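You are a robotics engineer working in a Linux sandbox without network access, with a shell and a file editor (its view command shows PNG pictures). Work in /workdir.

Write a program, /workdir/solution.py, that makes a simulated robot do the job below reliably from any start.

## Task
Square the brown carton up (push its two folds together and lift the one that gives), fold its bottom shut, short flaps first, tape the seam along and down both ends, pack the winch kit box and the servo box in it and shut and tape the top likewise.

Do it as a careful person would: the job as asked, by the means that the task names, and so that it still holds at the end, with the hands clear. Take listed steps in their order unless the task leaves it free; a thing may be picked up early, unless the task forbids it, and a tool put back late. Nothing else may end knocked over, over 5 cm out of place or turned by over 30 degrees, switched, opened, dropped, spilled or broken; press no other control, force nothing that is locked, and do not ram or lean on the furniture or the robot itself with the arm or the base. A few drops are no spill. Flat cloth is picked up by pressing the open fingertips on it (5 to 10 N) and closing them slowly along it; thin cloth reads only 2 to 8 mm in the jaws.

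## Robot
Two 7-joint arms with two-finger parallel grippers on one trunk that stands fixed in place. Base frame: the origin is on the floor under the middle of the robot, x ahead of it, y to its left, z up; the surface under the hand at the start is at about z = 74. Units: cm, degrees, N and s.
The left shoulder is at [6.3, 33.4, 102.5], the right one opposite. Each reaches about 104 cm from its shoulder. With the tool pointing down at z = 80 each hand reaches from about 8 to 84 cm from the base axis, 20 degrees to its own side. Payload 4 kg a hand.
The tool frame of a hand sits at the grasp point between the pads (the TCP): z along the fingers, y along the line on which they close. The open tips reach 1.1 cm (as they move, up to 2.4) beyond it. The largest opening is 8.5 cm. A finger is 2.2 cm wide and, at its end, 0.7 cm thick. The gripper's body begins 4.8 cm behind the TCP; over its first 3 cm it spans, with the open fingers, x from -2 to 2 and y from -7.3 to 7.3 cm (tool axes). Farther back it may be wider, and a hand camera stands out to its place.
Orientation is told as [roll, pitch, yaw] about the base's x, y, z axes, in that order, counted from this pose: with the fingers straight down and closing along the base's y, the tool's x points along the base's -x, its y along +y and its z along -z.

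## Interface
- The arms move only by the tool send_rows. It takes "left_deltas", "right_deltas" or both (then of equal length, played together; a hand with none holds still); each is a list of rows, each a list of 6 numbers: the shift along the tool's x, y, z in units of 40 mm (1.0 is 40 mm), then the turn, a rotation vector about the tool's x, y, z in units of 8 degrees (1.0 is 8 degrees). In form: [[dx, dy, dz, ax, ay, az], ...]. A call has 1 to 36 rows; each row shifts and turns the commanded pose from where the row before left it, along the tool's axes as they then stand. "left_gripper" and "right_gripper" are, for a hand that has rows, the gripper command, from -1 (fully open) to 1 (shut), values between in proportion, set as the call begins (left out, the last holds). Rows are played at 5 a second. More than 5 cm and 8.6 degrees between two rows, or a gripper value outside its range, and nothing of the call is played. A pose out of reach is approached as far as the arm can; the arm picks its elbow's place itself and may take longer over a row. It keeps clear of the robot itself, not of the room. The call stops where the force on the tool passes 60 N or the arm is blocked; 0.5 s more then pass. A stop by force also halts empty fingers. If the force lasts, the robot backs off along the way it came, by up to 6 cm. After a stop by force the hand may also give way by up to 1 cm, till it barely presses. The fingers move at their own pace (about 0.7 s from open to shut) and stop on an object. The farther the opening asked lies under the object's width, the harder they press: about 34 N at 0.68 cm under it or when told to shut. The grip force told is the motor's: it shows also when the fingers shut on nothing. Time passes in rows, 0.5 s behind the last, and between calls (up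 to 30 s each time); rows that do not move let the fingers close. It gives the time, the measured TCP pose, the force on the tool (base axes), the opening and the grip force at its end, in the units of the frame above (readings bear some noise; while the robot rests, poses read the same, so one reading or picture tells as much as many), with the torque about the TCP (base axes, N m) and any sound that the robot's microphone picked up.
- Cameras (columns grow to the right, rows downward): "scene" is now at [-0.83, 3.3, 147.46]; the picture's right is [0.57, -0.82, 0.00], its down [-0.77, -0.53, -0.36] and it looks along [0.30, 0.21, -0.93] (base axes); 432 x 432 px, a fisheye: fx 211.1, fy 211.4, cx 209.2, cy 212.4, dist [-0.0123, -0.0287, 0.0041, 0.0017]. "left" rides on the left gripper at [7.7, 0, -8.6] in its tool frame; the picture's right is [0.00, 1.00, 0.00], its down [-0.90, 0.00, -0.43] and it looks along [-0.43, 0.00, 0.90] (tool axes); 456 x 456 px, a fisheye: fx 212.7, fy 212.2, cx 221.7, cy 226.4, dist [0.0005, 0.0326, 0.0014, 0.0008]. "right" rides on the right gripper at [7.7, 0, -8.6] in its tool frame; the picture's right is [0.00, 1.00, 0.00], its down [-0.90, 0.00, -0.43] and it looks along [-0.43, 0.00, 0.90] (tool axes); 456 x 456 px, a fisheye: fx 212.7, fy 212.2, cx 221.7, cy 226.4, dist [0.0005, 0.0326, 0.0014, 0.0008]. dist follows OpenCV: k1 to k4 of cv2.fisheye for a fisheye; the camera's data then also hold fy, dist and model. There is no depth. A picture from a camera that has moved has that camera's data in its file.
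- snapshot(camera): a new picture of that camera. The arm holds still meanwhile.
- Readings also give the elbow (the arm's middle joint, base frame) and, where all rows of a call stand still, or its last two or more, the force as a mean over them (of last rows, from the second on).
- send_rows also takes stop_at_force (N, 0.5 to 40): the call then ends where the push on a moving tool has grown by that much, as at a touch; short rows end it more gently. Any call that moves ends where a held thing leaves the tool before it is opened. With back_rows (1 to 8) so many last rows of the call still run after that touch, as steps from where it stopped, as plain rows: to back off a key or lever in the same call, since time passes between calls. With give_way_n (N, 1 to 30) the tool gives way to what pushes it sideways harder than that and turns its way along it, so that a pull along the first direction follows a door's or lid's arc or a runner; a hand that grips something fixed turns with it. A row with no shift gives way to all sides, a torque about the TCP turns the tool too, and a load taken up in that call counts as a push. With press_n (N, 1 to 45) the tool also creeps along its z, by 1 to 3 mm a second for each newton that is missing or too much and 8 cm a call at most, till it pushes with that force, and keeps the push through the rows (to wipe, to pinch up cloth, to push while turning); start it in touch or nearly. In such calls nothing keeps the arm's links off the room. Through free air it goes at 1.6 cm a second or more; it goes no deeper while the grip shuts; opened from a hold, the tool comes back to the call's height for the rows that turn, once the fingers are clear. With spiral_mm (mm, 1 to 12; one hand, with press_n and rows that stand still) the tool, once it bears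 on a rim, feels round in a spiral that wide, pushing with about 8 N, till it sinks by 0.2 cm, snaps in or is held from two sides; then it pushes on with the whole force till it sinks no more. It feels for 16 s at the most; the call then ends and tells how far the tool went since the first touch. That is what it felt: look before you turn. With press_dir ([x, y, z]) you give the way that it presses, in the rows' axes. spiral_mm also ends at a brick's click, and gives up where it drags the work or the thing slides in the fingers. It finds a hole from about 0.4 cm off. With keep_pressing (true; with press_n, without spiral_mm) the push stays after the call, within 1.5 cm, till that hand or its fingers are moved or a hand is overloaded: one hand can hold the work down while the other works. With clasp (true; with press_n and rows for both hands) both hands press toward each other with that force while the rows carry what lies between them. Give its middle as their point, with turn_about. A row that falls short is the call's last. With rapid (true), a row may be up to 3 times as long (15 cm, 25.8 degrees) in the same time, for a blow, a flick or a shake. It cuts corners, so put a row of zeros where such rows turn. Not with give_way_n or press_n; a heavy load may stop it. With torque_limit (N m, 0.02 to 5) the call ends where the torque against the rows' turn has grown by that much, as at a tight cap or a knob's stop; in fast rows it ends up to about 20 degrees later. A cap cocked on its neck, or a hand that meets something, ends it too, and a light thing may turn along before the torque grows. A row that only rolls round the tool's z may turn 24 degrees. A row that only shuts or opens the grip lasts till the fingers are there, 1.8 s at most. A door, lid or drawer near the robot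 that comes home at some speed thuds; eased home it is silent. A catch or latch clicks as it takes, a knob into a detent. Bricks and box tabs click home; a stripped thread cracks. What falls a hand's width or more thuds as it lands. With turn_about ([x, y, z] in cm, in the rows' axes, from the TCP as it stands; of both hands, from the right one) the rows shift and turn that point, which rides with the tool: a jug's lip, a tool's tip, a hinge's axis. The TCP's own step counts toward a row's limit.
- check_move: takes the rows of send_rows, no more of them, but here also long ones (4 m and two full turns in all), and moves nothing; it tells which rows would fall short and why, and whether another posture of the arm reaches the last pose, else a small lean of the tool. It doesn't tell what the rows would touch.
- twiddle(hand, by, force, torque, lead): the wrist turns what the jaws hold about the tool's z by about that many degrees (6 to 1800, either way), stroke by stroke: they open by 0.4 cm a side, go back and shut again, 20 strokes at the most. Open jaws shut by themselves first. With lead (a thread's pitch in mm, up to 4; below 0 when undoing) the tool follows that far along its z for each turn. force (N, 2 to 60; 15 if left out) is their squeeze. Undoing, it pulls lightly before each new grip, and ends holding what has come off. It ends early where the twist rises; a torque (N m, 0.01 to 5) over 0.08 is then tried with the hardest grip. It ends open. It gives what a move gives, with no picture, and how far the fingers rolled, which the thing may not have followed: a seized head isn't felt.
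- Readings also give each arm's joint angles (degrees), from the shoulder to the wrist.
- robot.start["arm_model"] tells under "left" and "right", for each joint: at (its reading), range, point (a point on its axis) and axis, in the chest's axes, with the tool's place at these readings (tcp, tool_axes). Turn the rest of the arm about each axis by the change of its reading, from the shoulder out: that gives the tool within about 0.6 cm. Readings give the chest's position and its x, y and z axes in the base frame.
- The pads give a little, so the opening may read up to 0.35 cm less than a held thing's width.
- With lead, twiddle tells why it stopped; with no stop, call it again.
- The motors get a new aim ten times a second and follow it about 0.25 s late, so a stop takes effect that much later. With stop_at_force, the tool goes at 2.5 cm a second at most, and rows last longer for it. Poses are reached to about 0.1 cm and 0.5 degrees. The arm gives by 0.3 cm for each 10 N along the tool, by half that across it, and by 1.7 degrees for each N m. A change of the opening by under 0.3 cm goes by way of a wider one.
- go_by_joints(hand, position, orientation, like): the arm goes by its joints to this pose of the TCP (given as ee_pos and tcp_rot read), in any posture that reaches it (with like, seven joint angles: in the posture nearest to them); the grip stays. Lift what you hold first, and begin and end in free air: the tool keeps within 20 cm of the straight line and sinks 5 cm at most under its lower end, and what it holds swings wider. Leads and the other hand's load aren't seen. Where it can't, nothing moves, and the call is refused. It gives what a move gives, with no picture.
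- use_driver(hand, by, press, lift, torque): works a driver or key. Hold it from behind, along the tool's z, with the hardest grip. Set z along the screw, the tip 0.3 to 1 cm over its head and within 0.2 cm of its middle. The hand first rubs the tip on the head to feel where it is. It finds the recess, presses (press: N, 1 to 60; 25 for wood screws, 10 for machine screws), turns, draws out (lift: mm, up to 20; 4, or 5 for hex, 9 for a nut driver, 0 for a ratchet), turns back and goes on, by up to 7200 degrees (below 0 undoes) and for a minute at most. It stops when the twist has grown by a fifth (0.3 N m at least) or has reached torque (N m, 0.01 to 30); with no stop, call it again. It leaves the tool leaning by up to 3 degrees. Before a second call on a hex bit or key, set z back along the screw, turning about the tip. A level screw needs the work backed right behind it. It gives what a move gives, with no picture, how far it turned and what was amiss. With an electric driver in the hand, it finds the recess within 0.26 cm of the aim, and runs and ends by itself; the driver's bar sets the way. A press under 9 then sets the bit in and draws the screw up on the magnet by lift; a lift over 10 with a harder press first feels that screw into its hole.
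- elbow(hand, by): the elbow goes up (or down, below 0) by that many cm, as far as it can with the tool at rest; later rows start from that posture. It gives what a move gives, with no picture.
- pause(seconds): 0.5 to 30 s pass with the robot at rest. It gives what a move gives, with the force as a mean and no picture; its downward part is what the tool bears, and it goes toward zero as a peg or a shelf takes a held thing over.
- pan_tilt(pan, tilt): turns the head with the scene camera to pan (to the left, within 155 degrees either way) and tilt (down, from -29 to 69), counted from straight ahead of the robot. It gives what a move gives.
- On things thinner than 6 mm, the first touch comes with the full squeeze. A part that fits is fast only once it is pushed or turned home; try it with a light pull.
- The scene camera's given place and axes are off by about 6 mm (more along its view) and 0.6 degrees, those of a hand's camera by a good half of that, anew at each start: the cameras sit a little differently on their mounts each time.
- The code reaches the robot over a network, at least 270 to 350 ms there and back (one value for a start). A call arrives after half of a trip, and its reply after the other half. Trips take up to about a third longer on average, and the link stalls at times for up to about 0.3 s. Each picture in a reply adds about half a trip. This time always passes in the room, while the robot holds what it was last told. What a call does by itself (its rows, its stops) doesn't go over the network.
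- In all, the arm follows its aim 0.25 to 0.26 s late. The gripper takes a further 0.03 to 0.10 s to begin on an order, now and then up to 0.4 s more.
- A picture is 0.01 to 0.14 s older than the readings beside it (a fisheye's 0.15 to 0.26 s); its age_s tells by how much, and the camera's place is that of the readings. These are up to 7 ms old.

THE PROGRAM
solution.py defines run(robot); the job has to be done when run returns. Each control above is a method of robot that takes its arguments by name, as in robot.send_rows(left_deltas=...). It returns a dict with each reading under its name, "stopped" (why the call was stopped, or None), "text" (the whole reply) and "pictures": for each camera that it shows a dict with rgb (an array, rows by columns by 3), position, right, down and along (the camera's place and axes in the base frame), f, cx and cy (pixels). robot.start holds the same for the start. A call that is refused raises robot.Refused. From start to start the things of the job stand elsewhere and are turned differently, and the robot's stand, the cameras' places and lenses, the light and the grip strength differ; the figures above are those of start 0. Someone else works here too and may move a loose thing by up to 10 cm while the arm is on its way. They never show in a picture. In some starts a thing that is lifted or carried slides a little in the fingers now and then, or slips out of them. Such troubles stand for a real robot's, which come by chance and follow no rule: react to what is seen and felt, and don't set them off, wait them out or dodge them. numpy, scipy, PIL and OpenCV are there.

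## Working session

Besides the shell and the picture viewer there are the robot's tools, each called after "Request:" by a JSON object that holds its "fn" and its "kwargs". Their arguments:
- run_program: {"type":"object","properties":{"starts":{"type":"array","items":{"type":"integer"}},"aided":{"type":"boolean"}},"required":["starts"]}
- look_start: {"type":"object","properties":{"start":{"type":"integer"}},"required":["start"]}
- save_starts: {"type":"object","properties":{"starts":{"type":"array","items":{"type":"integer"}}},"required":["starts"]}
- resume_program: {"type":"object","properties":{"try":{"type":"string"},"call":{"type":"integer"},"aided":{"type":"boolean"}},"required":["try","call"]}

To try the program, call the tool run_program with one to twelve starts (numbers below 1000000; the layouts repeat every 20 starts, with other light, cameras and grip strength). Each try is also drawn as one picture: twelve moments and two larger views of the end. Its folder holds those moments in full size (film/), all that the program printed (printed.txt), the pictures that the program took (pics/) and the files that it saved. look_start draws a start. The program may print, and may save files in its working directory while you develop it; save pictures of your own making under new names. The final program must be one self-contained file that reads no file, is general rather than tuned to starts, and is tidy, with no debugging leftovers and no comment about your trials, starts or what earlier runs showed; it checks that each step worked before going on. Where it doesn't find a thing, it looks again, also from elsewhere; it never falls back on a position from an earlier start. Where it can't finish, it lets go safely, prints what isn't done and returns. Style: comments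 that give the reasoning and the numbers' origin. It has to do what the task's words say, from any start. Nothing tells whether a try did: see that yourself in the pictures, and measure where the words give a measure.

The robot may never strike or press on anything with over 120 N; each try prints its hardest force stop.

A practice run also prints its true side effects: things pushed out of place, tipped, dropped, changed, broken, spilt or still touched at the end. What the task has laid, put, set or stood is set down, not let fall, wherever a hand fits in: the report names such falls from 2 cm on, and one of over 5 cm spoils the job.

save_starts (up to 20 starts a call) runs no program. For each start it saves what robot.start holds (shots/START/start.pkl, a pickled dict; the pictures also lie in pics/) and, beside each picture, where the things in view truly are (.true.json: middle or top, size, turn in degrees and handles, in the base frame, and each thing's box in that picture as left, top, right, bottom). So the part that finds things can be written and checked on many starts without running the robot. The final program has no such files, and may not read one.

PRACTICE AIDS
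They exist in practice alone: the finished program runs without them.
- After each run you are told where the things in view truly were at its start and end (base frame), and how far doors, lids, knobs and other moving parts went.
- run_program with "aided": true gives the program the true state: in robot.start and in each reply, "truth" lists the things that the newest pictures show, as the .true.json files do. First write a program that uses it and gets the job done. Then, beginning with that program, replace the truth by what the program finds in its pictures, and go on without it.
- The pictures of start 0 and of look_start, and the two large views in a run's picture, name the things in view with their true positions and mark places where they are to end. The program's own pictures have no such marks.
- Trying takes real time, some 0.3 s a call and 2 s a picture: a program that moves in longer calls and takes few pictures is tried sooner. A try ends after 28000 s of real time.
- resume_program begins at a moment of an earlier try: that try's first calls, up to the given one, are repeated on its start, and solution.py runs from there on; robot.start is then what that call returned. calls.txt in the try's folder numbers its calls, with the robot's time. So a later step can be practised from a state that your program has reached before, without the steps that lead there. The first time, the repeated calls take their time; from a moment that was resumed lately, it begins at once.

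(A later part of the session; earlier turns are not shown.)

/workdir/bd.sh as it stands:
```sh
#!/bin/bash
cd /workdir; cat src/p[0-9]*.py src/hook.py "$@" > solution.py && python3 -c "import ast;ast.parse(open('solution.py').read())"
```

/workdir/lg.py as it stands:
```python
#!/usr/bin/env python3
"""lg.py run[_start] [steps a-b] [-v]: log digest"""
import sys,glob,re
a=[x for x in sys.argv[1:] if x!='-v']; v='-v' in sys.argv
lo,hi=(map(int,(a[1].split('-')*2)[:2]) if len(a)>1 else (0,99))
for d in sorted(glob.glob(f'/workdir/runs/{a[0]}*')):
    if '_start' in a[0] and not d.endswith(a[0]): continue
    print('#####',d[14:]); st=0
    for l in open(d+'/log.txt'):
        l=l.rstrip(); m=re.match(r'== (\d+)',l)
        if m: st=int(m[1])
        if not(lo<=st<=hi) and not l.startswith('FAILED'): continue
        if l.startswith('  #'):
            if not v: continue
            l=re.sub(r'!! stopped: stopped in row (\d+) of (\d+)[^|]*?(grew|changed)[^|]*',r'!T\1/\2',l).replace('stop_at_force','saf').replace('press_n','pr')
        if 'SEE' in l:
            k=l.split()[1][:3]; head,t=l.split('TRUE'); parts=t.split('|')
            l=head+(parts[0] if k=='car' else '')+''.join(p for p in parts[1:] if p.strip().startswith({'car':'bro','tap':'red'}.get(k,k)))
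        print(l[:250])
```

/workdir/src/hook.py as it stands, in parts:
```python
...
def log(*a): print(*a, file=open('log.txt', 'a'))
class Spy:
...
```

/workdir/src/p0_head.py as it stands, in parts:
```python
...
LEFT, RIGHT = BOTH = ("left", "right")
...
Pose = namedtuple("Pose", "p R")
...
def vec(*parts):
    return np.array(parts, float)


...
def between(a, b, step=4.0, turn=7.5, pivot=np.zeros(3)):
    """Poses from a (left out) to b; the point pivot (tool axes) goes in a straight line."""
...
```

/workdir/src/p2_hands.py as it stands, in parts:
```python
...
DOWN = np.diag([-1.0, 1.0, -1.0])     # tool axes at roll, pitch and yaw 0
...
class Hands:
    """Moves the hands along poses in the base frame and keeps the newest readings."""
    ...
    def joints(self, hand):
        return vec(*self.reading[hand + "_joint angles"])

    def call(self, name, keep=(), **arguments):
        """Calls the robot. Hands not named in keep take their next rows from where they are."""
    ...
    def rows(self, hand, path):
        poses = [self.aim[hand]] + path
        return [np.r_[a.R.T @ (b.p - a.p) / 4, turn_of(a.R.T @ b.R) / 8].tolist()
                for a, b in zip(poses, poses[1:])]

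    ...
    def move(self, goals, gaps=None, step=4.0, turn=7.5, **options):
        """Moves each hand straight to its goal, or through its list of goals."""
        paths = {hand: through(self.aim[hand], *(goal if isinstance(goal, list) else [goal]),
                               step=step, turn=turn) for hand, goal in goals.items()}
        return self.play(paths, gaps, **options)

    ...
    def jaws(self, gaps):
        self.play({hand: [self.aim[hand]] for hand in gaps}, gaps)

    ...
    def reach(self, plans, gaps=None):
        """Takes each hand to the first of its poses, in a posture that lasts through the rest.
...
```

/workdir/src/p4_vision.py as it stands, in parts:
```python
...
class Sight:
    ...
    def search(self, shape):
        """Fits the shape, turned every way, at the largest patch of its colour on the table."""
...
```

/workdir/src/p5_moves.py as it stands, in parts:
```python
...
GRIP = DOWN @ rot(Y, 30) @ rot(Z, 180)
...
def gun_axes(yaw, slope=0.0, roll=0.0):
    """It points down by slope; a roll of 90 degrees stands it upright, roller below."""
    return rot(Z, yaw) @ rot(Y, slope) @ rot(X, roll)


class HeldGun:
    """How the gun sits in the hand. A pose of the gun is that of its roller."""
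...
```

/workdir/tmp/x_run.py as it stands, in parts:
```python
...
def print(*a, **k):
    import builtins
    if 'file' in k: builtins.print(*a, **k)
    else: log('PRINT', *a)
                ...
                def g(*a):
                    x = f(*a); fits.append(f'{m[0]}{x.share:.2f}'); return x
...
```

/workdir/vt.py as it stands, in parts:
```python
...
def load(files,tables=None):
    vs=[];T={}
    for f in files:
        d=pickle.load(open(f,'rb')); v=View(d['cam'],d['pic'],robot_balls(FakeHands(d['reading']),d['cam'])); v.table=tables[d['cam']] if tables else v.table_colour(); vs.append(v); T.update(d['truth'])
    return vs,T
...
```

```bash
cd /workdir && ./lg.py 059_start26 6 -v | sed -n 14,64p | cut -c1-260
```

```text
  #166 378s go_b0  L[32.4,2.8,105.4] F[-0.7,0.0,-0.6] g0.01 q[48,1,-7,108,10,54,-28]
  #167 379s send1  L[32.5,2.8,105.5] F[1.1,0.3,-0.2] g7.16 q[48,0,-7,108,9,53,-27]
  #168 look backB=46 backW=92 frontB=45 leftB=94 leftW=88 rightB=91 rightW=88 | bro [44.0, -20.4, 86.6] y13 t90
  SEE#170 carton [90] 42.80,-12.94,11.8 f0.89 f0.92 t0.5   backB=46 backW=92 frontB=45 leftB=94 leftW=88 rightB=91  bro [44.0, -20.4, 86.6] y13 t90 
  #171 383s send7  L[36.5,-14.8,99.3] F[1.1,-0.5,0.1] g8.09 q[57,26,-8,86,18,52,-42]
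  #172 387s send15 saf=14 L[36.7,-14.8,94.1] F[0.2,-1.1,9.3] g8.25 q[58,29,-7,92,20,43,-44]
  #173 389s send4 pr=14 keep_pressing=True L[36.7,-14.7,93.6] F[0.4,-0.7,10.6] g8.29 q[58,30,-7,92,21,42,-45]
  #174 392s send9  R[58.0,-9.5,106.1] F[0.3,0.9,-4.3] g2.2 q[-25,84,-51,69,-58,91,-47]
  #175 394s send14 saf=2.5 R[56.5,-10.0,106.2] F[1.4,-0.6,-4.1] g2.2 q[-26,83,-51,73,-58,90,-45] !! stopped in row 9 (right hand): the force on the tool changed by as much as was asked; the commanded pose now lies on the row's line, as far along as t
  #176 398s send14 pr=7 R[55.8,-10.2,106.3] F[3.6,0.4,-4.0] g2.23 q[-27,83,-51,74,-57,90,-44] !! heard: rip
  #177 401s send13 pr=7 R[55.7,-10.4,110.6] F[4.4,0.7,-4.6] g2.29 q[-28,78,-53,77,-60,89,-47] !! heard: rip, rip
  #178 403s send6  R[55.5,-10.3,113.4] F[-0.7,-0.2,-4.6] g2.19 q[-29,76,-54,79,-62,88,-49] !! heard: rip
  #179 405s send5  R[54.0,-10.8,113.6] F[0.0,-0.3,-4.4] g2.19 q[-30,75,-54,79,-60,89,-45]
  #180 408s send14 saf=2.5 R[54.0,-10.8,112.5] F[0.3,0.4,-2.7] g2.19 q[-29,76,-54,79,-59,90,-44] !! stopped in row 7 (right hand): the force on the tool changed by as much as was asked; the commanded pose now lies on the row's line, as far along as t
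  #181 411s send14 pr=8 R[54.1,-10.8,111.9] F[3.6,0.5,3.8] g2.19 q[-29,77,-54,78,-58,90,-43]
  #182 415s send13 pr=8 R[47.9,-12.3,111.8] F[6.4,0.0,3.4] g3.08 q[-35,74,-53,92,-58,88,-35]
  #183 416s send1  L[36.8,-14.6,93.0] F[0.0,0.3,10.3] g8.81 q[59,30,-6,93,21,41,-46]
  #184 418s send4  L[36.7,-14.6,97.2] F[-0.5,0.0,-0.7] g8.52 q[58,27,-8,89,19,48,-43] !! heard: snap
  #185 422s send15  L[41.0,-7.3,94.8] F[-0.4,-0.4,0.0] g7.04 q[5,29,-44,110,0,20,36]
  #186 424s send7 pr=14 keep_pressing=True L[40.8,-7.4,93.6] F[-1.9,-1.0,12.6] g7.3 q[5,30,-44,111,0,17,37]
  #187 426s send6 pr=8 R[47.6,-12.4,109.4] F[-0.1,0.4,-3.8] g2.18 q[-35,76,-51,93,-57,88,-35]
  #188 433s send28 pr=8 R[32.2,-16.1,105.0] F[16.5,-0.4,7.0] g3.64 q[-46,77,-46,117,-45,81,-9] !! heard: rip, snap
  #189 434s send2  R[32.0,-16.1,105.7] F[10.7,-1.9,0.2] g3.68 q[-47,77,-46,118,-46,81,-10]
  #190 439s send20  R[11.2,-21.2,91.8] F[-0.5,-3.5,6.0] g3.31 q[-59,88,-47,130,2,66,32]
  #191 440s send14 saf=2.5 R[11.7,-21.1,92.0] F[-0.4,0.5,-0.8] g3.23 q[-59,87,-48,129,1,66,32] !! stopped in row 4 (right hand): the force on the tool changed by as much as was asked; the commanded pose now lies on the row's line, as far along as the
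  #192 444s send14 pr=7 R[14.0,-20.5,92.0] F[-2.2,0.3,2.7] g3.23 q[-56,87,-50,126,-1,68,32]
  #193 449s send18 pr=7 R[14.5,-20.3,86.9] F[-3.0,-8.8,15.2] g4.4 q[-57,93,-46,122,4,66,36]
  #194 452s send13 pr=5 R[18.8,-18.4,97.4] F[-5.0,-4.9,15.3] g4.69 q[-51,84,-45,124,-19,74,15]
  #195 454s send3 pr=5 R[19.9,-18.6,98.4] F[0.3,3.8,3.9] g4.82 q[-51,84,-43,124,-23,75,12]
  #196 455s send2 pr=5 R[21.6,-18.5,98.3] F[-0.9,-0.1,-3.8] g2.2 q[-51,84,-40,124,-26,76,7]
  #197 456s send2 pr=5 R[21.3,-18.4,98.0] F[0.3,0.3,-4.0] g2.2 q[-50,86,-40,123,-26,76,9]
  #198 457s send2 pr=5 R[22.8,-18.1,98.5] F[-0.3,-0.4,-4.3] g2.2 q[-49,86,-40,122,-28,78,6]
  #199 459s send2 pr=5 R[24.5,-17.8,99.0] F[-0.2,-0.5,-4.4] g2.2 q[-48,85,-40,121,-31,79,3]
  #200 460s send2 pr=5 R[26.2,-17.3,99.3] F[-0.1,-0.6,-4.3] g2.2 q[-47,84,-39,120,-34,80,0]
  #201 465s send21  R[21.3,-18.5,119.2] F[-0.3,-0.6,-3.9] g2.2 q[-59,55,-59,132,-50,89,-5]
  #203 469s send13  L[39.0,2.7,105.8] F[0.5,0.8,0.8] g7.05 q[-34,14,-69,109,-17,42,56]
  #204 474s send23  L[42.2,9.8,108.2] F[-0.5,0.3,0.2] g7.05 q[-21,12,-31,102,-38,65,-84]
  #205 479s send20  R[46.4,-38.8,116.7] F[-0.5,0.4,-3.7] g2.2 q[-75,59,-52,96,-54,92,-7]
  #206 483s send12  R[45.2,-38.6,89.3] F[-0.2,0.4,-4.3] g2.2 q[-66,74,-41,86,-25,84,17]
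  #207 485s send8 saf=4 R[45.2,-38.7,86.3] F[-0.6,-0.4,-3.8] g2.2 q[-66,77,-40,84,-23,83,19] !! stopped in row 8 (right hand): the force on the tool changed by as much as was asked; the commanded pose now lies on the row's line, as far along as the t
  #208 492s send32  R[42.4,-54.8,77.9] F[-0.3,3.4,10.2] g2.2 q[-32,56,-16,80,23,76,8]
  #209 495s send1  R[42.2,-54.9,77.9] F[-0.3,0.0,-0.2] g5.58 q[-32,56,-16,81,24,76,7]
  #210 498s send7  R[42.5,-55.2,95.4] F[1.1,-0.4,0.6] g5.58 q[-32,43,-17,71,19,98,14]
  #211 502s go_b0  R[42.5,-38.1,108.1] F[0.4,-0.2,0.2] g5.58 q[-51,22,-24,88,-26,92,-58]
  #212 503s send1  L[42.5,9.9,108.0] F[-0.1,0.4,0.3] g7.05 q[-20,13,-30,102,-37,65,-84] R[42.5,-37.9,108.0] F[0.3,0.5,-0.3] g5.58 q[-51,22,-24,89,-26,91,-59]
  #213 look backB=90 backT=8 backW=93 frontB=90 leftB=94 leftW=87 rightB=91 | bro [14.5, -3.3, 75.6] y-90 t42
  SEE#215 carton [90] 20.52,-3.82,50.5 f0.72 f0.76 t0.8   backB=90 backT=8 backW=93 frontB=90 leftB=94 leftW=87 rightW=87 
PRINT Trouble: the strip of tape is not whole.
  #216 507s send3  L[42.4,12.4,111.2] F[-0.1,-0.4,-1.0] g7.05 q[-23,11,-29,98,-37,73,-84]
  #217 510s send3  R[42.6,-40.5,111.1] F[0.1,0.3,0.3] g5.58 q[-52,23,-23,82,-26,98,-60]
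  #218 511s pan_
```

```bash
cd /workdir
cat > tmp/x_probe.py <<'E'
import re
def run(robot):
    r = Spy(robot); r.verbose=False
    hands = Hands(r); held = HeldGun()
    def tcp(x,y,z,slope,yaw): return Pose(vec(x,y,z), gun_axes(yaw,slope,90) @ held.axes)
    p0 = tcp(27,-17,112,78,12)
    angles = Rotation.from_matrix(p0.R @ DOWN).as_euler("xyz", degrees=True)
    hands.call("go_by_joints", hand=RIGHT, position=p0.p.tolist(), orientation=angles.tolist(), like=[-61,81,-67,130,-43,66,-28])
    hands.jaws({RIGHT:2.2})
    log(hands.joints(RIGHT))
    first=True
    for yaw in (12,0,24):
      for slope in (15,30,45):
        for y in (-24,-21,-18,-15,-12,-9):
          out=[]
          for z in (108,103,98,93,88):
            path = between(hands.aim[RIGHT], tcp(20,y,z,slope,yaw), 5, 12)
            n=len(path)
            xs=np.linspace(19.2,0,25)
            path += [tcp(x,y,z,slope,yaw) for x in xs]
            t = robot.check_move(right_deltas=hands.rows(RIGHT,path))['text']
            if first: log(t); first=False
            m=re.search(r'row (\d+): ([^;)]*)',t)
            if m:
                i=int(m[1])-n-1
                out.append(f"{xs[i] if i>=0 else 99:5.1f}{'B' if 'body' in m[2] else m[2][:22]}")
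            else: out.append('  ok ')
          log(yaw,slope,y,*out)
E
./bd.sh tmp/x_probe.py
```

```text
(no output)
```

Request:
{"fn": "run_program", "kwargs": {"starts": [34], "aided": true}}

```text
start 34: the program crashed; ended at 0 s after 1 calls; force stops 0; side effects: none; picture: runs/060_start34/film.png
truly, at the start (base frame, cm): brown carton middle [43.9, -7.2, 74.2], turned -89.0 degrees; winch kit box middle [36.8, 18.1, 76.2], turned 114.0 degrees; brown carton inside top [39.4, -7.2, 81.8], turned -89.0 degrees; servo box middle [49.4, 14.4, 75.8], turned -34.0 degrees; brown carton back wall middle [44.1, -22.2, 75.1], turned to 178.0 degrees (shut 90.0, open 0.0); brown carton back bottom flap middle [35.2, -22.3, 75.1], turned to 0.0 degrees (shut 90.0, open 0.0); brown carton back top flap middle [53.0, -22.0, 75.1], turned to 0.0 degrees (shut 90.0, open 0.0); brown carton left wall middle [43.8, -3.7, 74.8], turned to 2.0 degrees (shut 90.0, open 0.0); brown carton front bottom flap middle [35.0, -7.3, 74.2], turned to 0.0 degrees (shut 90.0, open 0.0); brown carton left bottom flap middle [35.4, -3.8, 74.8], turned to 0.0 degrees (shut 90.0, open 0.0); brown carton front top flap middle [52.8, -7.0, 74.2], turned to 0.0 degrees (shut 90.0, open 0.0); brown carton left top flap middle [52.3, -3.5, 74.8], turned to 0.0 degrees (shut 90.0, open 0.0); carton leaflet middle [70.9, -12.9, 87.3], turned -84.0 degrees; teal club t-shirt middle [75.1, 28.1, 77.8]; red tape gun middle [46.9, -45.5, 76.9], turned 10.0 degrees
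truly, at the end (base frame, cm): brown carton middle [43.9, -7.2, 74.2], turned -89.0 degrees; winch kit box middle [36.8, 18.1, 76.2], turned 114.0 degrees; brown carton inside top [39.4, -7.2, 81.8], turned -89.0 degrees; servo box middle [49.4, 14.4, 75.8], turned -34.0 degrees; brown carton back wall middle [44.1, -22.2, 75.1], turned to 178.0 degrees (shut 90.0, open 0.0); brown carton back bottom flap middle [35.2, -22.3, 75.1], turned to 0.0 degrees (shut 90.0, open 0.0); brown carton back top flap middle [53.0, -22.0, 75.1], turned to 0.0 degrees (shut 90.0, open 0.0); brown carton left wall middle [43.8, -3.7, 74.8], turned to 2.0 degrees (shut 90.0, open 0.0); brown carton front bottom flap middle [35.0, -7.3, 74.2], turned to 0.0 degrees (shut 90.0, open 0.0); brown carton left bottom flap middle [35.4, -3.8, 74.8], turned to 0.0 degrees (shut 90.0, open 0.0); brown carton front top flap middle [52.8, -7.0, 74.2], turned to 0.0 degrees (shut 90.0, open 0.0); brown carton left top flap middle [52.3, -3.5, 74.8], turned to 0.0 degrees (shut 90.0, open 0.0); carton leaflet middle [70.9, -12.9, 87.3], turned -84.0 degrees; teal club t-shirt middle [75.1, 28.1, 77.8]; red tape gun middle [46.9, -45.5, 76.9], turned 10.0 degrees
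truly, parts that move: brown carton back wall turns from 90 (shut) to 0 (open) degrees: 178 at the start, 178 to 178 on the way, 178 at the end; brown carton back bottom flap turns from 90 (shut) to 0 (open) degrees: 0 at the start, 0 to 0 on the way, 0 at the end; brown carton back top flap turns from 90 (shut) to 0 (open) degrees: 0 at the start, 0 to 0 on the way, 0 at the end; brown carton left wall turns from 90 (shut) to 0 (open) degrees: 2 at the start, 2 to 2 on the way, 2 at the end; brown carton front bottom flap turns from 90 (shut) to 0 (open) degrees: 0 at the start, 0 to 0 on the way, 0 at the end; brown carton left bottom flap turns from 90 (shut) to 0 (open) degrees: 0 at the start, 0 to 0 on the way, 0 at the end; brown carton front top flap turns from 90 (shut) to 0 (open) degrees: 0 at the start, 0 to 0 on the way, 0 at the end; brown carton left top flap turns from 90 (shut) to 0 (open) degrees: 0 at the start, 0 to 0 on the way, 0 at the end
Traceback (most recent call last):
  File "solution.py", line 1692, in run
    hands.call("go_by_joints", hand=RIGHT, position=p0.p.tolist(), orientation=angles.tolist(), like=[-61,81,-67,130,-43,66,-28])
    ~~~~~~~~~~^^^^^^^^^^^^^^^^^^^^^^^^^^^^^^^^^^^^^^^^^^^^^^^^^^^^^^^^^^^^^^^^^^^^^^^^^^^^^^^^^^^^^^^^^^^^^^^^^^^^^^^^^^^^^^^^^^^
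  File "solution.py", line 261, in call
    raise Trouble(f"{name} was refused: {refusal}") from None
<run_path>.Trouble: go_by_joints was refused: it found no way there; nothing moved
```

```bash
cd /workdir; cat runs/060*/log.txt | cut -c1-400
```

```text
REFUSED go_by_joints it found no way there; nothing moved
```

```bash
cd /workdir && python3 - <<'E'
s=open('tmp/x_probe.py').read()
s=s.replace('''    p0 = tcp(27,-17,112,78,12)
    angles = Rotation.from_matrix(p0.R @ DOWN).as_euler("xyz", degrees=True)
    hands.call("go_by_joints", hand=RIGHT, position=p0.p.tolist(), orientation=angles.tolist(), like=[-61,81,-67,130,-43,66,-28])
''','''    hands.reach({LEFT:[Pose(vec(40,30,106),DOWN)]})
    p0 = Pose(vec(42.5,-47.9,93.5), gun_axes(10,-15)@GRIP)
    angles = Rotation.from_matrix(p0.R @ DOWN).as_euler("xyz", degrees=True)
    hands.call("go_by_joints", hand=RIGHT, position=p0.p.tolist(), orientation=angles.tolist(), like=[-51,41,-58,92,36,83,-4])
    hands.move({RIGHT:[tcp(41.7,-38.8,115.9,45,-36), tcp(50,-11,115,84,12), tcp(27,-17,112,78,12)]})
''')
open('tmp/x_probe.py','w').write(s)
E
./bd.sh tmp/x_probe.py
```

```text
(no output)
```

Request:
{"fn": "run_program", "kwargs": {"starts": [34], "aided": true}}

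```text
start 34: the program ran to its end; ended at 117 s after 274 calls; force stops 0; side effects: none; picture: runs/061_start34/film.png
truly, at the start (base frame, cm): brown carton middle [43.9, -7.2, 74.2], turned -89.0 degrees; winch kit box middle [36.8, 18.1, 76.2], turned 114.0 degrees; brown carton inside top [39.4, -7.2, 81.8], turned -89.0 degrees; servo box middle [49.4, 14.4, 75.8], turned -34.0 degrees; brown carton back wall middle [44.1, -22.2, 75.1], turned to 178.0 degrees (shut 90.0, open 0.0); brown carton back bottom flap middle [35.2, -22.3, 75.1], turned to 0.0 degrees (shut 90.0, open 0.0); brown carton back top flap middle [53.0, -22.0, 75.1], turned to 0.0 degrees (shut 90.0, open 0.0); brown carton left wall middle [43.8, -3.7, 74.8], turned to 2.0 degrees (shut 90.0, open 0.0); brown carton front bottom flap middle [35.0, -7.3, 74.2], turned to 0.0 degrees (shut 90.0, open 0.0); brown carton left bottom flap middle [35.4, -3.8, 74.8], turned to 0.0 degrees (shut 90.0, open 0.0); brown carton front top flap middle [52.8, -7.0, 74.2], turned to 0.0 degrees (shut 90.0, open 0.0); brown carton left top flap middle [52.3, -3.5, 74.8], turned to 0.0 degrees (shut 90.0, open 0.0); carton leaflet middle [70.9, -12.9, 87.3], turned -84.0 degrees; teal club t-shirt middle [75.1, 28.1, 77.8]; red tape gun middle [46.9, -45.5, 76.9], turned 10.0 degrees
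truly, at the end (base frame, cm): brown carton middle [43.9, -7.2, 74.2], turned -89.0 degrees; winch kit box middle [36.8, 18.1, 76.2], turned 114.0 degrees; brown carton inside top [39.4, -7.2, 81.8], turned -89.0 degrees; servo box middle [49.4, 14.4, 75.8], turned -34.0 degrees; brown carton back bottom flap middle [35.2, -22.3, 75.1], turned to 0.0 degrees (shut 90.0, open 0.0); brown carton front bottom flap middle [35.0, -7.3, 74.2], turned to 0.0 degrees (shut 90.0, open 0.0); brown carton left bottom flap middle [35.4, -3.8, 74.8], turned to 0.0 degrees (shut 90.0, open 0.0); brown carton back wall middle [44.1, -22.2, 75.1], turned to 178.0 degrees (shut 90.0, open 0.0); brown carton left wall middle [43.8, -3.7, 74.8], turned to 2.0 degrees (shut 90.0, open 0.0); teal club t-shirt middle [75.1, 28.1, 77.8]
truly, parts that move: brown carton back wall turns from 90 (shut) to 0 (open) degrees: 178 at the start, 178 to 178 on the way, 178 at the end; brown carton back bottom flap turns from 90 (shut) to 0 (open) degrees: 0 at the start, 0 to 0 on the way, 0 at the end; brown carton back top flap turns from 90 (shut) to 0 (open) degrees: 0 at the start, 0 to 0 on the way, 0 at the end; brown carton left wall turns from 90 (shut) to 0 (open) degrees: 2 at the start, 2 to 2 on the way, 2 at the end; brown carton front bottom flap turns from 90 (shut) to 0 (open) degrees: 0 at the start, 0 to 0 on the way, 0 at the end; brown carton left bottom flap turns from 90 (shut) to 0 (open) degrees: 0 at the start, 0 to 0 on the way, 0 at the end; brown carton front top flap turns from 90 (shut) to 0 (open) degrees: 0 at the start, 0 to 0 on the way, 0 at the end; brown carton left top flap turns from 90 (shut) to 0 (open) degrees: 0 at the start, 0 to 0 on the way, 0 at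 the end
```

```bash
cd /workdir; cat runs/061*/log.txt | cut -c1-600
```

```text
[-57.   74.8 -57.2 129.8 -46.8  73.4 -18.2]
right hand would fall short: row 19, 20, 21, 22, 23, 24, 25, 26, 27, 28, 29, 30, 31 (row 19: the arm would meet the robot's body; short by 1.0 cm and 0.0 degrees; no clear posture reaches the last pose from here)
12 15 -24   9.6B  11.2B  10.4B   9.6B   9.6B
12 15 -21   9.6B  10.4B   9.6B   8.8B   9.6B
12 15 -18   7.2joint 4 at its end (1    8.0B   7.2B   6.4B   7.2B
12 15 -15   8.0joint 4 at its end (1    8.0joint 4 at its end (1    7.2joint 4 at its end (1    4.0joint 4 at its end (1    1.6B
12 15 -12   8.8joint 4 at its end (1    8.8joint 4 at its end (1    7.2joint 4 at its end (1    4.8joint 4 at its end (1    0.0joint 4 at its end (1 
12 15 -9   8.8joint 4 at its end (1    8.8joint 4 at its end (1    7.2joint 4 at its end (1    4.8joint 4 at its end (1    0.8joint 4 at its end (1 
12 30 -24  11.2B  11.2B  10.4B  10.4B  10.4B
12 30 -21   9.6B  11.2B  10.4B   9.6B   9.6B
12 30 -18   8.8joint 4 at its end (1    8.8B   8.0B   7.2B   7.2B
12 30 -15   9.6joint 4 at its end (1    8.8joint 4 at its end (1    6.4joint 4 at its end (1    3.2B   3.2B
12 30 -12  10.4joint 4 at its end (1    8.8joint 4 at its end (1    7.2joint 4 at its end (1    3.2joint 4 at its end (1    0.0B
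12 30 -9  10.4joint 4 at its end (1    9.6joint 4 at its end (1    7.2joint 4 at its end (1    3.2joint 4 at its end (1    ok 
12 45 -24  13.6B  12.8B  12.0B  12.0B  12.0B
12 45 -21  11.2B  11.2B  10.4B   9.6B  10.4B
12 45 -18  10.4joint 4 at its end (1    9.6B   8.8B   8.0B   8.0B
12 45 -15  11.2joint 4 at its end (1    9.6joint 4 at its end (1    6.4joint 4 at its end (1    4.8B   4.0B
12 45 -12  12.0joint 4 at its end (1   10.4joint 4 at its end (1    7.2joint 4 at its end (1    2.4B   2.4B
12 45 -9  12.0joint 4 at its end (1   10.4joint 4 at its end (1    7.2joint 4 at its end (1    2.4joint 4 at its end (1    1.6B
0 15 -24  12.0B  12.8B  12.0B  12.0B  12.0B
0 15 -21  12.0B  12.8B  12.0B  11.2B  11.2B
0 15 -18  11.2joint 4 at its end (1   11.2joint 4 at its end (1   10.4B   9.6B   9.6B
0 15 -15  12.0joint 4 at its end (1   12.0joint 4 at its end (1   11.2joint 4 at its end (1    8.0joint 4 at its end (1    6.4B
0 15 -12  13.6joint 4 at its end (1   13.6joint 4 at its end (1   12.0joint 4 at its end (1    9.6joint 4 at its end (1    4.8joint 4 at its end (1 
0 15 -9  13.6joint 4 at its end (1   13.6joint 4 at its end (1   12.8joint 4 at its end (1   10.4joint 4 at its end (1    5.6joint 4 at its end (1 
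0 30 -24  12.8B  13.6B  12.8B  12.0B  12.8B
0 30 -21  12.0B  12.8B  12.0B  11.2B  12.0B
0 30 -18  12.8joint 4 at its end (1   11.2joint 4 at its end (1   10.4B  10.4B  10.4B
0 30 -15  14.4joint 4 at its end (1   12.8joint 4 at its end (1   10.4joint 4 at its end (1    7.2B   6.4B
0 30 -12  15.2joint 4 at its end (1   14.4joint 4 at its end (1   12.0joint 4 at its end (1    8.0joint 4 at its end (1    4.8B
0 30 -9  15.2joint 4 at its end (1   14.4joint 4 at its end (1   12.0joint 4 at its end (1    8.8joint 4 at its end (1    3.2B
0 45 -24  14.4B  13.6B  12.8B  13.6B  12.8B
0 45 -21  12.0joint 4 at its end (1   13.6B  12.8B  12.0B  12.0B
0 45 -18  14.4joint 4 at its end (1   12.8joint 4 at its end (1   11.2B  11.2B  11.2B
0 45 -15  16.0joint 4 at its end (1   14.4joint 4 at its end (1   10.4joint 4 at its end (1    8.0B   8.0B
0 45 -12  16.8joint 4 at its end (1   15.2joint 4 at its end (1   12.0joint 4 at its end (1    6.4B   7.2B
0 45 -9  17.6joint 4 at its end (1   16.0joint 4 at its end (1   12.8joint 4 at its end (1    7.2joint 4 at its end (1    7.2B
24 15 -24   8.0B   8.8B   8.0B   8.0B   8.0B
24 15 -21   7.2B   8.0B   7.2B   6.4B   7.2B
24 15 -18   4.8B   5.6B   4.8B   3.2B   4.0B
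24 15 -15   4.0joint 4 at its end (1    4.0joint 4 at its end (1    3.2joint 4 at its end (1    0.8joint 4 at its end (1    ok 
24 15 -12   4.0joint 4 at its end (1    4.0joint 4 at its end (1    3.2joint 4 at its end (1    0.0joint 4 at its end (1    ok 
24 15 -9   3.2joint 4 at its end (1    3.2joint 4 at its end (1    2.4joint 4 at its end (1    ok    ok 
24 30 -24  10.4B   9.6B   8.8B   8.8B   8.8B
24 30 -21   7.2B   8.8B   8.0B   7.2B   7.2B
24 30 -18   5.6joint 4 at its end (1    6.4B   4.8B   4.0B   4.8B
24 30 -15   5.6joint 4 at its end (1    4.8joint 4 at its end (1    3.2joint 4 at its end (1    ok    ok 
24 30 -12   5.6joint 4 at its end (1    4.8joint 4 at its end (1    2.4joint 4 at its end (1    ok    ok 
24 30 -9   5.6joint 4 at its end (1    4.8joint 4 at its end (1    2.4joint 4 at its end (1    ok    ok 
24 45 -24  12.0B  11.2B  10.4B  11.2B  10.4B
24 45 -21   9.6B   8.8B   8.0B   7.2B   8.0B
24 45 -18   7.2joint 4 at its end (1    6.4B   5.6B   4.8B   4.8B
24 45 -15   7.2joint 4 at its end (1    5.6joint 4 at its end (1    2.4joint 4 at its end (1    ok    ok 
24 45 -12   7.2joint 4 at its end (1    5.6joint 4 at its end (1    2.4joint 4 at its end (1    ok    ok 
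24 45 -9   7.2joint 4 at its end (1    5.6joint 4 at its end (1    2.4joint 4 at its end (1    ok    ok 
```

```bash
cd /workdir && ls shots | head -30; ls shots/4 shots/4/pics; python3 - <<'E'
import json,glob
for s in range(20):
    T={}
    for f in glob.glob(f'shots/{s}/pics/*.true.json'):
        d=json.load(open(f)); d=d['things'] if isinstance(d,dict) else d
        for t in d: T[t['name']]=t
    l=T.get('carton leaflet'); g=T.get('red tape gun')
    oth=[(n,t['centre'],t.get('size')) for n,t in T.items() if not n.startswith(('brown','carton leaf','red tape','winch','servo'))]
    print(s, l and (l['centre'],l['size'],l['yaw'],l.get('tilt')), g and g['centre'], oth)
E
cat tmp/k2.py; cat dry.py
```

```text
0
1
10
11
12
13
14
15
16
17
18
19
2
3
4
5
6
7
8
9
shots/4:
pics
start.pkl

shots/4/pics:
000_left.json
000_left.png
000_left.true.json
000_right.json
000_right.png
000_right.true.json
000_scene.json
000_scene.png
000_scene.true.json
0 None [54.3, -36.1, 76.9] [('teal club t-shirt', [85.1, 33.1, 77.8], None)]
1 None None [('teal club t-shirt', [80.1, 33.1, 77.8], None)]
2 ([88.2, -25.4, 87.3], [42.0, 19.3, 26.5], -91.0, 0) [53.1, -48.4, 76.9] [('teal club t-shirt', [85.1, 23.2, 77.8], None)]
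3 None [54.0, -55.6, 76.9] []
4 ([67.5, -18.5, 87.3], [42.0, 19.3, 26.5], -90.0, 0) [40.5, -51.5, 76.9] [('teal club t-shirt', [70.1, 23.2, 77.8], None)]
5 ([77.2, -11.8, 87.3], [42.0, 19.3, 26.5], -83.0, 0) [43.3, -35.1, 76.9] [('teal club t-shirt', [75.1, 33.1, 77.8], None)]
6 ([83.2, -34.8, 87.3], [42.0, 19.3, 26.5], -97.0, 0) [47.4, -53.1, 76.9] []
7 ([79.8, -26.2, 87.3], [42.0, 19.3, 26.5], -86.0, 0) [48.9, -51.4, 76.9] [('teal club t-shirt', [80.1, 23.2, 77.8], None)]
8 ([78.7, -9.9, 87.3], [42.0, 19.3, 26.5], -107.0, 0) [45.5, -45.9, 76.9] [('teal club t-shirt', [75.1, 33.2, 77.8], None)]
9 ([78.7, -16.4, 87.3], [42.0, 19.3, 26.5], -85.0, 0) [44.6, -47.5, 76.9] [('teal club t-shirt', [75.1, 28.2, 77.8], None)]
10 ([68.3, -6.6, 87.3], [42.0, 19.3, 26.5], -76.0, 0) [43.5, -43.2, 76.9] [('teal club t-shirt', [70.1, 33.2, 77.8], None)]
11 ([77.5, -13.5, 87.3], [42.0, 19.3, 26.5], -90.0, 0) [50.5, -46.4, 76.9] [('teal club t-shirt', [80.1, 28.2, 77.8], None)]
12 ([82.1, -16.5, 87.3], [42.0, 19.3, 26.5], -84.0, 0) [48.0, -48.9, 76.9] [('teal club t-shirt', [80.1, 28.1, 77.8], None)]
13 None None [('teal club t-shirt', [80.1, 28.1, 77.8], None)]
14 ([70.9, -12.9, 87.3], [42.0, 19.3, 26.5], -84.0, 0) [46.9, -45.5, 76.9] [('teal club t-shirt', [75.1, 28.2, 77.8], None)]
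15 ([73.7, -33.7, 87.3], [42.0, 19.3, 26.5], -87.0, 0) [45.6, -65.6, 76.9] [('teal club t-shirt', [75.4, -75.6, 77.5], None)]
16 ([80.3, -29.5, 87.3], [42.0, 19.3, 26.5], -101.0, 0) [47.3, -55.2, 76.9] [('teal club t-shirt', [80.1, 13.2, 77.8], None)]
17 ([77.7, -10.1, 87.3], [42.0, 19.3, 26.5], -99.0, 0) [53.7, -43.4, 76.9] [('teal club t-shirt', [80.1, 33.1, 77.8], None)]
18 ([69.9, -16.6, 87.3], [42.0, 19.3, 26.5], -74.0, 0) [42.9, -56.1, 76.9] [('teal club t-shirt', [70.1, 23.2, 77.8], None)]
19 ([88.7, -24.4, 87.3], [42.0, 19.3, 26.5], -81.0, 0) [57.4, -50.5, 76.9] [('teal club t-shirt', [85.1, 23.2, 77.8], None)]
import pickle,sys,glob
exec(''.join(open(f).read() for f in sorted(glob.glob('/workdir/src/p[0-9]*.py'))))
st=pickle.load(open('/workdir/shots/12/start.pkl','rb')); arm=Arm(st,RIGHT)
G={0:(54.3,-36.1,-14,33),1:(48.9,-43.5,23,28),2:(53.1,-48.4,10,33),3:(54,-55.6,20,28),4:(40.5,-51.5,0,18),5:(43.3,-35.1,14,23),6:(47.4,-53.1,0,28),9:(44.6,-47.5,24,23),10:(43.5,-43.2,-4,18),15:(45.6,-65.6,5,23),18:(42.9,-56.1,13,18),19:(57.4,-50.5,-1,33)}
def path(n,top,d,sy,near):
    x,y,yaw,edge=G[n]; gun=Place(x,y,yaw); c=Place(float(np.clip(edge+15.5,37,46)),max(-14,y+24),sy)
    grip=Pose(vec(-5.0,-1.7,3.5),DOWN@rot(Y,d)@rot(Z,180))
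    def hp(s):
        A=rot(Z,s[3])@rot(Y,s[4])@rot(X,s[5]); return Pose(s[:3]-A@(ROLLER-grip.p),A@grip.R)
    p0=gun.point(*ROLLER); p1=vec(min(p0[0],c.x+18),max(p0[1],c.y-36),p0[2]); y1=np.interp(p1[1]-c.y,[-36,-28],[-40,-22])
    S=lambda s,up,sl: np.r_[c.point(s,0,top+up),sy,sl,90]
    K=[('above',np.r_[p0+16*Z,yaw,0,0]),('grasp',np.r_[p0,yaw,0,0]),('slid',np.r_[p1,y1,3,0]),('rolled',np.r_[p1,y1,20,70]),('lifted',np.r_[p1[:2]+[-3,4],TABLE+26,y1,45,85]),
       ('over',S(10,26-top,80)),('behind',S(15,6,80)),('far',S(12.5,-5.5,80)),('top',S(12,1.2,80)),('mid',S(-5,1.2,70)),('edge',S(-11,1.2,45)),('hop',S(-13,-1,near)),('low',S(-12.5,-5.5,near)),('cut',S(-12.5,-5.5,55)),('up',S(-15,8,60))]
    out=[]
    for (_,a),(nm,b) in zip(K,K[1:]):
        k=int(max(np.abs(b-a)[:3].max()/5,np.abs(b-a)[3:].max()/12))+1
        out+=[(nm,hp(s)) for s in np.linspace(a,b,k+1)[1:]]
    return [('above',hp(K[0][1]))]+out
def ev(a):
    n,top,d,sy,near=a; P=path(*a); best=None
    for q0 in arm.postures(P[0][1]):
        q=q0; w=(25,'',q); j6=99
        for nm,p in P:
            r=arm.solve(p,q,20)
            if not r: w=(-99,nm,q); break
            q=r[0]; m=min(arm.margin(q),arm.elbow_room(r[1][3])); j6=min(j6,q[5])
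            if m<w[0]: w=(m,nm,q)
        if best is None or w[0]>best[0][0]: best=(w,q0,j6)
    w,q0,j6=best
    return f"{n:2d} top{top} {w[0]:4.0f} {w[1]:7s} {np.round(w[2]).astype(int).tolist()} j6min {j6:.0f} q0 {np.round(q0).astype(int).tolist()}"
if __name__=='__main__':
    from multiprocessing import Pool
    d,sy,near=map(float,sys.argv[1:4])
    with Pool() as p:
        for l in p.imap(ev,[(n,top,d,sy,near) for n in G for top in (17.9,10.75)]): print(l)
"""dry run: kinematics only"""
import sys,glob,pickle,re,numpy as np
src=''.join(open(f).read() for f in sorted(glob.glob('/workdir/src/p[0-9]*.py')))
src=src.replace('raise Trouble(f"the {hand} hand cannot reach','print("   UNREACHABLE",f"the {hand} hand cannot reach').replace(') from None',')').replace('raise Trouble(','str(')
exec(compile(src,'sol','exec'))
sys.path.insert(0,'/workdir/dev'); from lay import truth
class Fake:
    class Refused(Exception): pass
    def __init__(s,start):
        s.start=start; s.r=dict(start); s.arm={h:Arm(start,h) for h in BOTH}; s.r['stopped']=None; s.r['text']=''; s.t=0; s.worst={}; s.ev=[]
        s.q={h:vec(*start[h+'_joint angles']) for h in BOTH}; s.P={h:s.arm[h].forward(s.q[h])[0] for h in BOTH}
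    def out(s):
        for h in BOTH:
            s.r[h+'_ee_pos']=s.P[h].p.tolist(); s.r[h+'_tcp_rot']=Rotation.from_matrix(s.P[h].R@DOWN).as_euler('xyz',degrees=True).tolist(); s.r[h+'_joint angles']=s.q[h].tolist(); s.r[h+'_wrist_force']=[0,0,0]
        return dict(s.r)
    def send_rows(s,**k):
        for h in BOTH:
            for row in k.get(h+'_deltas',[]):
                row=np.array(row); assert np.linalg.norm(row[:3])<1.25 and np.linalg.norm(row[3:])<1.075,row
                p,R=s.P[h]; s.P[h]=Pose(p+R@row[:3]*4,R@Rotation.from_rotvec(row[3:]*8,degrees=True).as_matrix())
                res=s.arm[h].solve(s.P[h],s.q[h],30)
                if res: s.q[h]=res[0]; m=s.arm[h].merit(res[0],[s.P[h]])
                else: m=-99
                if m<s.worst.get(h,(99,))[0]: s.worst[h]=(round(m),np.round(s.q[h]).astype(int).tolist())
        s.t+=1+.2*max(len(k.get(h+'_deltas',[])) for h in BOTH); return s.out()
    def go_by_joints(s,hand,position,orientation,like):
        d=np.abs(vec(*like)-s.q[hand]).max(); s.t+=d/20+1; s.ev.append(f"{hand[0]}{d:.0f}"+('FLIP' if like[5]*s.q[hand][5]<0 else ''))
        s.q[hand]=vec(*like); s.P[hand]=Pose(vec(*position),Rotation.from_euler('xyz',orientation,degrees=True).as_matrix()@DOWN); return s.out()
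    def pan_tilt(s,**k): return s.out()
    def snapshot(s,camera): return {"pictures":{camera:None}}
def dry(n):
    T=truth(n); start=pickle.load(open(f'/workdir/shots/{n}/start.pkl','rb')); f=Fake(start); f.out(); f.start=f.r
    t=T['brown carton inside']; ef=heading(t['yaw']+90); c=vec(*t['top'])+ef*4.5-np.cross(Z,ef)*7.5
    tp=lambda t:Place(*t['centre'][:2],t['yaw'])
    known={'carton':Place(c[0],c[1],t['yaw']),'tape gun':tp(T['red tape gun']) if 'red tape gun' in T else Place(50,-42,-10),'winch kit box':tp(T['winch kit box']),'servo box':tp(T['servo box'])}
    edge={4:18,10:18,18:18,5:23,9:23,14:23,15:23,8:23,1:28,3:28,6:28,7:28,11:28,12:28,16:28,17:28}.get(n,33)
    job=Job.__new__(Job)
    class E:
        def __init__(s,*a): pass
        def look(s,*a): return s
        def align_scene(s,*a): pass
        def colour_inside(s,*a): return 50
        def table_edge(s): return edge+1.5
    globals()['Eyes']=E; job.__init__(f); job.find=lambda forms,guess,least,sight: (list(forms)[-1], guess or known[next(iter(forms.values())).name])
    job.free_spot=lambda box,zone: Place(job.bench.x-5+10*(box is SERVO),job.bench.y+36,0)
    out=[]
    for i,(name,step) in enumerate(job.steps()):
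        f.worst={}; f.ev=[]; step(); bad={h[0]:w for h,w in f.worst.items() if w[0]<8}
        if bad or f.ev: out.append(f"{i}:{','.join(f.ev)}{bad or ''}".replace(' ',''))
    return f"{n} {job.bench.x:.0f},{job.bench.y:.0f} t={f.t:.0f} "+' '.join(out)
if __name__=='__main__':
    from multiprocessing import Pool
    with Pool() as p:
        for l in p.imap(dry,[int(a) for a in sys.argv[1:]] or range(20)): print(l)
```

View /workdir/runs/059_start4/film.png

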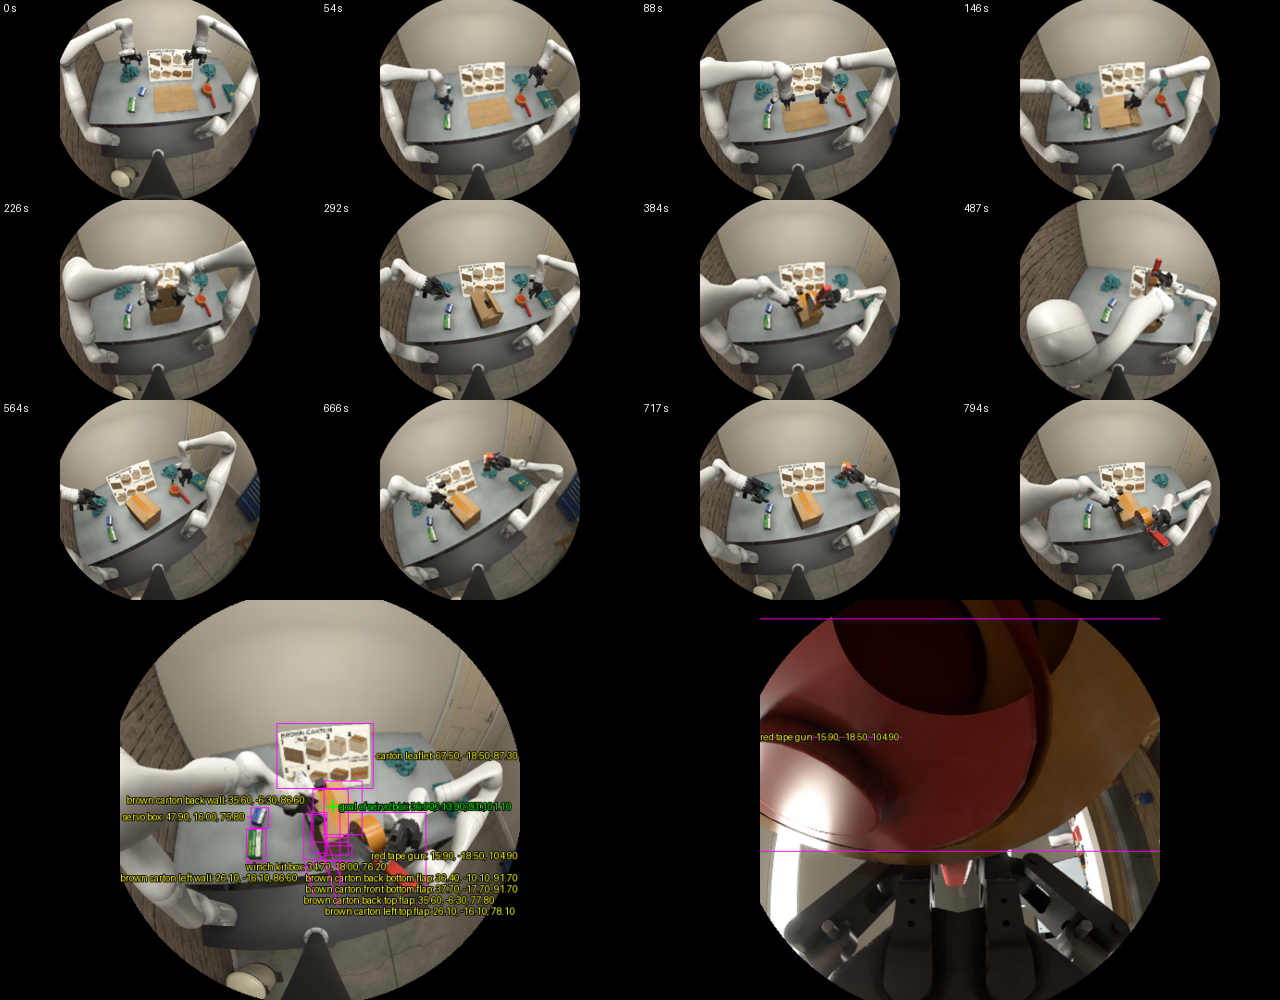

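```bash
cd /workdir && ls runs/059_start26/*s06_right* runs/059_start34/*s06_right* | head -20; python3 - <<'E'
import pickle,glob,numpy as np,cv2
rows=[]
for st,ids in (('34',(114,116,118,125)),('26',(158,160,162,202)),('4',(127,129,131,138))):
    r=[]
    for i in ids:
        f=glob.glob(f'runs/059_start{st}/v{i:03d}_*right.pkl')
        im=pickle.load(open(f[0],'rb'))['pic']['rgb'] if f else np.zeros((456,456,3),np.uint8)
        r.append(cv2.resize(im,(340,340)))
    rows.append(np.hstack(r))
cv2.imwrite('tmp/m.png',np.vstack(rows)[...,::-1])
E
./lg.py 059_start26 1 -v | sed -n 19,36p | cut -c1-220
```

```text
runs/059_start26/v154_s06_right.pkl
runs/059_start26/v158_s06_right.pkl
runs/059_start26/v160_s06_right.pkl
runs/059_start26/v162_s06_right.pkl
runs/059_start26/v170_s06_right.pkl
runs/059_start26/v202_s06_right.pkl
runs/059_start26/v215_s06_right.pkl
runs/059_start26/v222_s06_right.pkl
runs/059_start26/v227_s06_right.pkl
runs/059_start26/v235_s06_right.pkl
runs/059_start26/v240_s06_right.pkl
runs/059_start26/v248_s06_right.pkl
runs/059_start26/v251_s06_right.pkl
runs/059_start34/v110_s06_right.pkl
runs/059_start34/v114_s06_right.pkl
runs/059_start34/v116_s06_right.pkl
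runs/059_start34/v118_s06_right.pkl
runs/059_start34/v126_s06_right.pkl
runs/059_start34/v159_s06_right.pkl
runs/059_start34/v162_s06_right.pkl
  #26 73s send6  L[41.7,21.8,91.4] F[1.0,0.4,0.2] g7.45 q[1,20,-21,111,9,51,-116]
  #27 look backW=178 | bro [51.9, -14.1, 74.2] y-110 t0
  SEE#28 servo box [0] 41.67,13.59,91.5 f0.67 t0.2   ser [41.7, 13.4, 75.8] y92 t0
  #29 76s send5  L[41.6,13.5,81.4] F[0.4,-0.6,0.1] g7.45 q[16,34,-18,112,17,37,-136]
  #30 79s send8 saf=5 L[41.8,13.6,77.4] F[0.4,-0.1,0.5] g7.45 q[18,39,-15,113,18,30,-137]
  #31 81s send1  L[41.8,13.6,77.5] F[-0.5,1.0,0.2] g4.94 q[18,39,-15,113,18,30,-137]
  #32 83s send6  L[40.2,18.0,83.4] F[0.5,-0.4,0.9] g0.02 q[10,29,-19,117,15,36,-130] !! stopped in row 6 (left hand): the held thing left the tool; the commanded pose is now the measured one
PRINT Trouble: the load slipped out of the hand.
  #33 86s send8  L[40.2,17.9,105.0] F[0.3,-0.1,0.5] g0.02 q[6,11,-22,95,4,75,-120]
  #34 87s send3  R[39.9,-48.6,110.1] F[0.6,-0.8,-0.3] g8.53 q[-72,20,-56,82,5,90,-73]
  #35 89s pan_
  #36 91s send6  L[35.5,10.0,107.8] F[-0.3,0.1,-0.9] g0.02 q[-11,2,-17,113,-43,67,-78] R[35.6,-38.2,108.2] F[0.0,-0.9,1.3] g8.53 q[-85,24,-62,97,-16,87,-66]
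  #37 look backW=178 | bro [51.9, -14.1, 74.2] y-110 t0
  SEE#39 carton [0] 49.13,-21.12,70.3 f0.93 t0.2   backW=178  bro [51.9, -14.1, 74.2] y-110 t0 
  #40 look backW=178 | bro [51.9, -14.1, 74.2] y-110 t0
  #42 100s send24  L[53.6,14.1,91.6] F[0.1,0.2,-0.5] g7.45 q[-2,41,-41,83,27,67,45]
  #43 look backW=178 | bro [51.9, -14.1, 74.2] y-110 t0
  SEE#44 servo box [0] 41.82,13.04,91.7 f0.52 t0.2   ser [41.6, 13.1, 75.8] y91 t0
```

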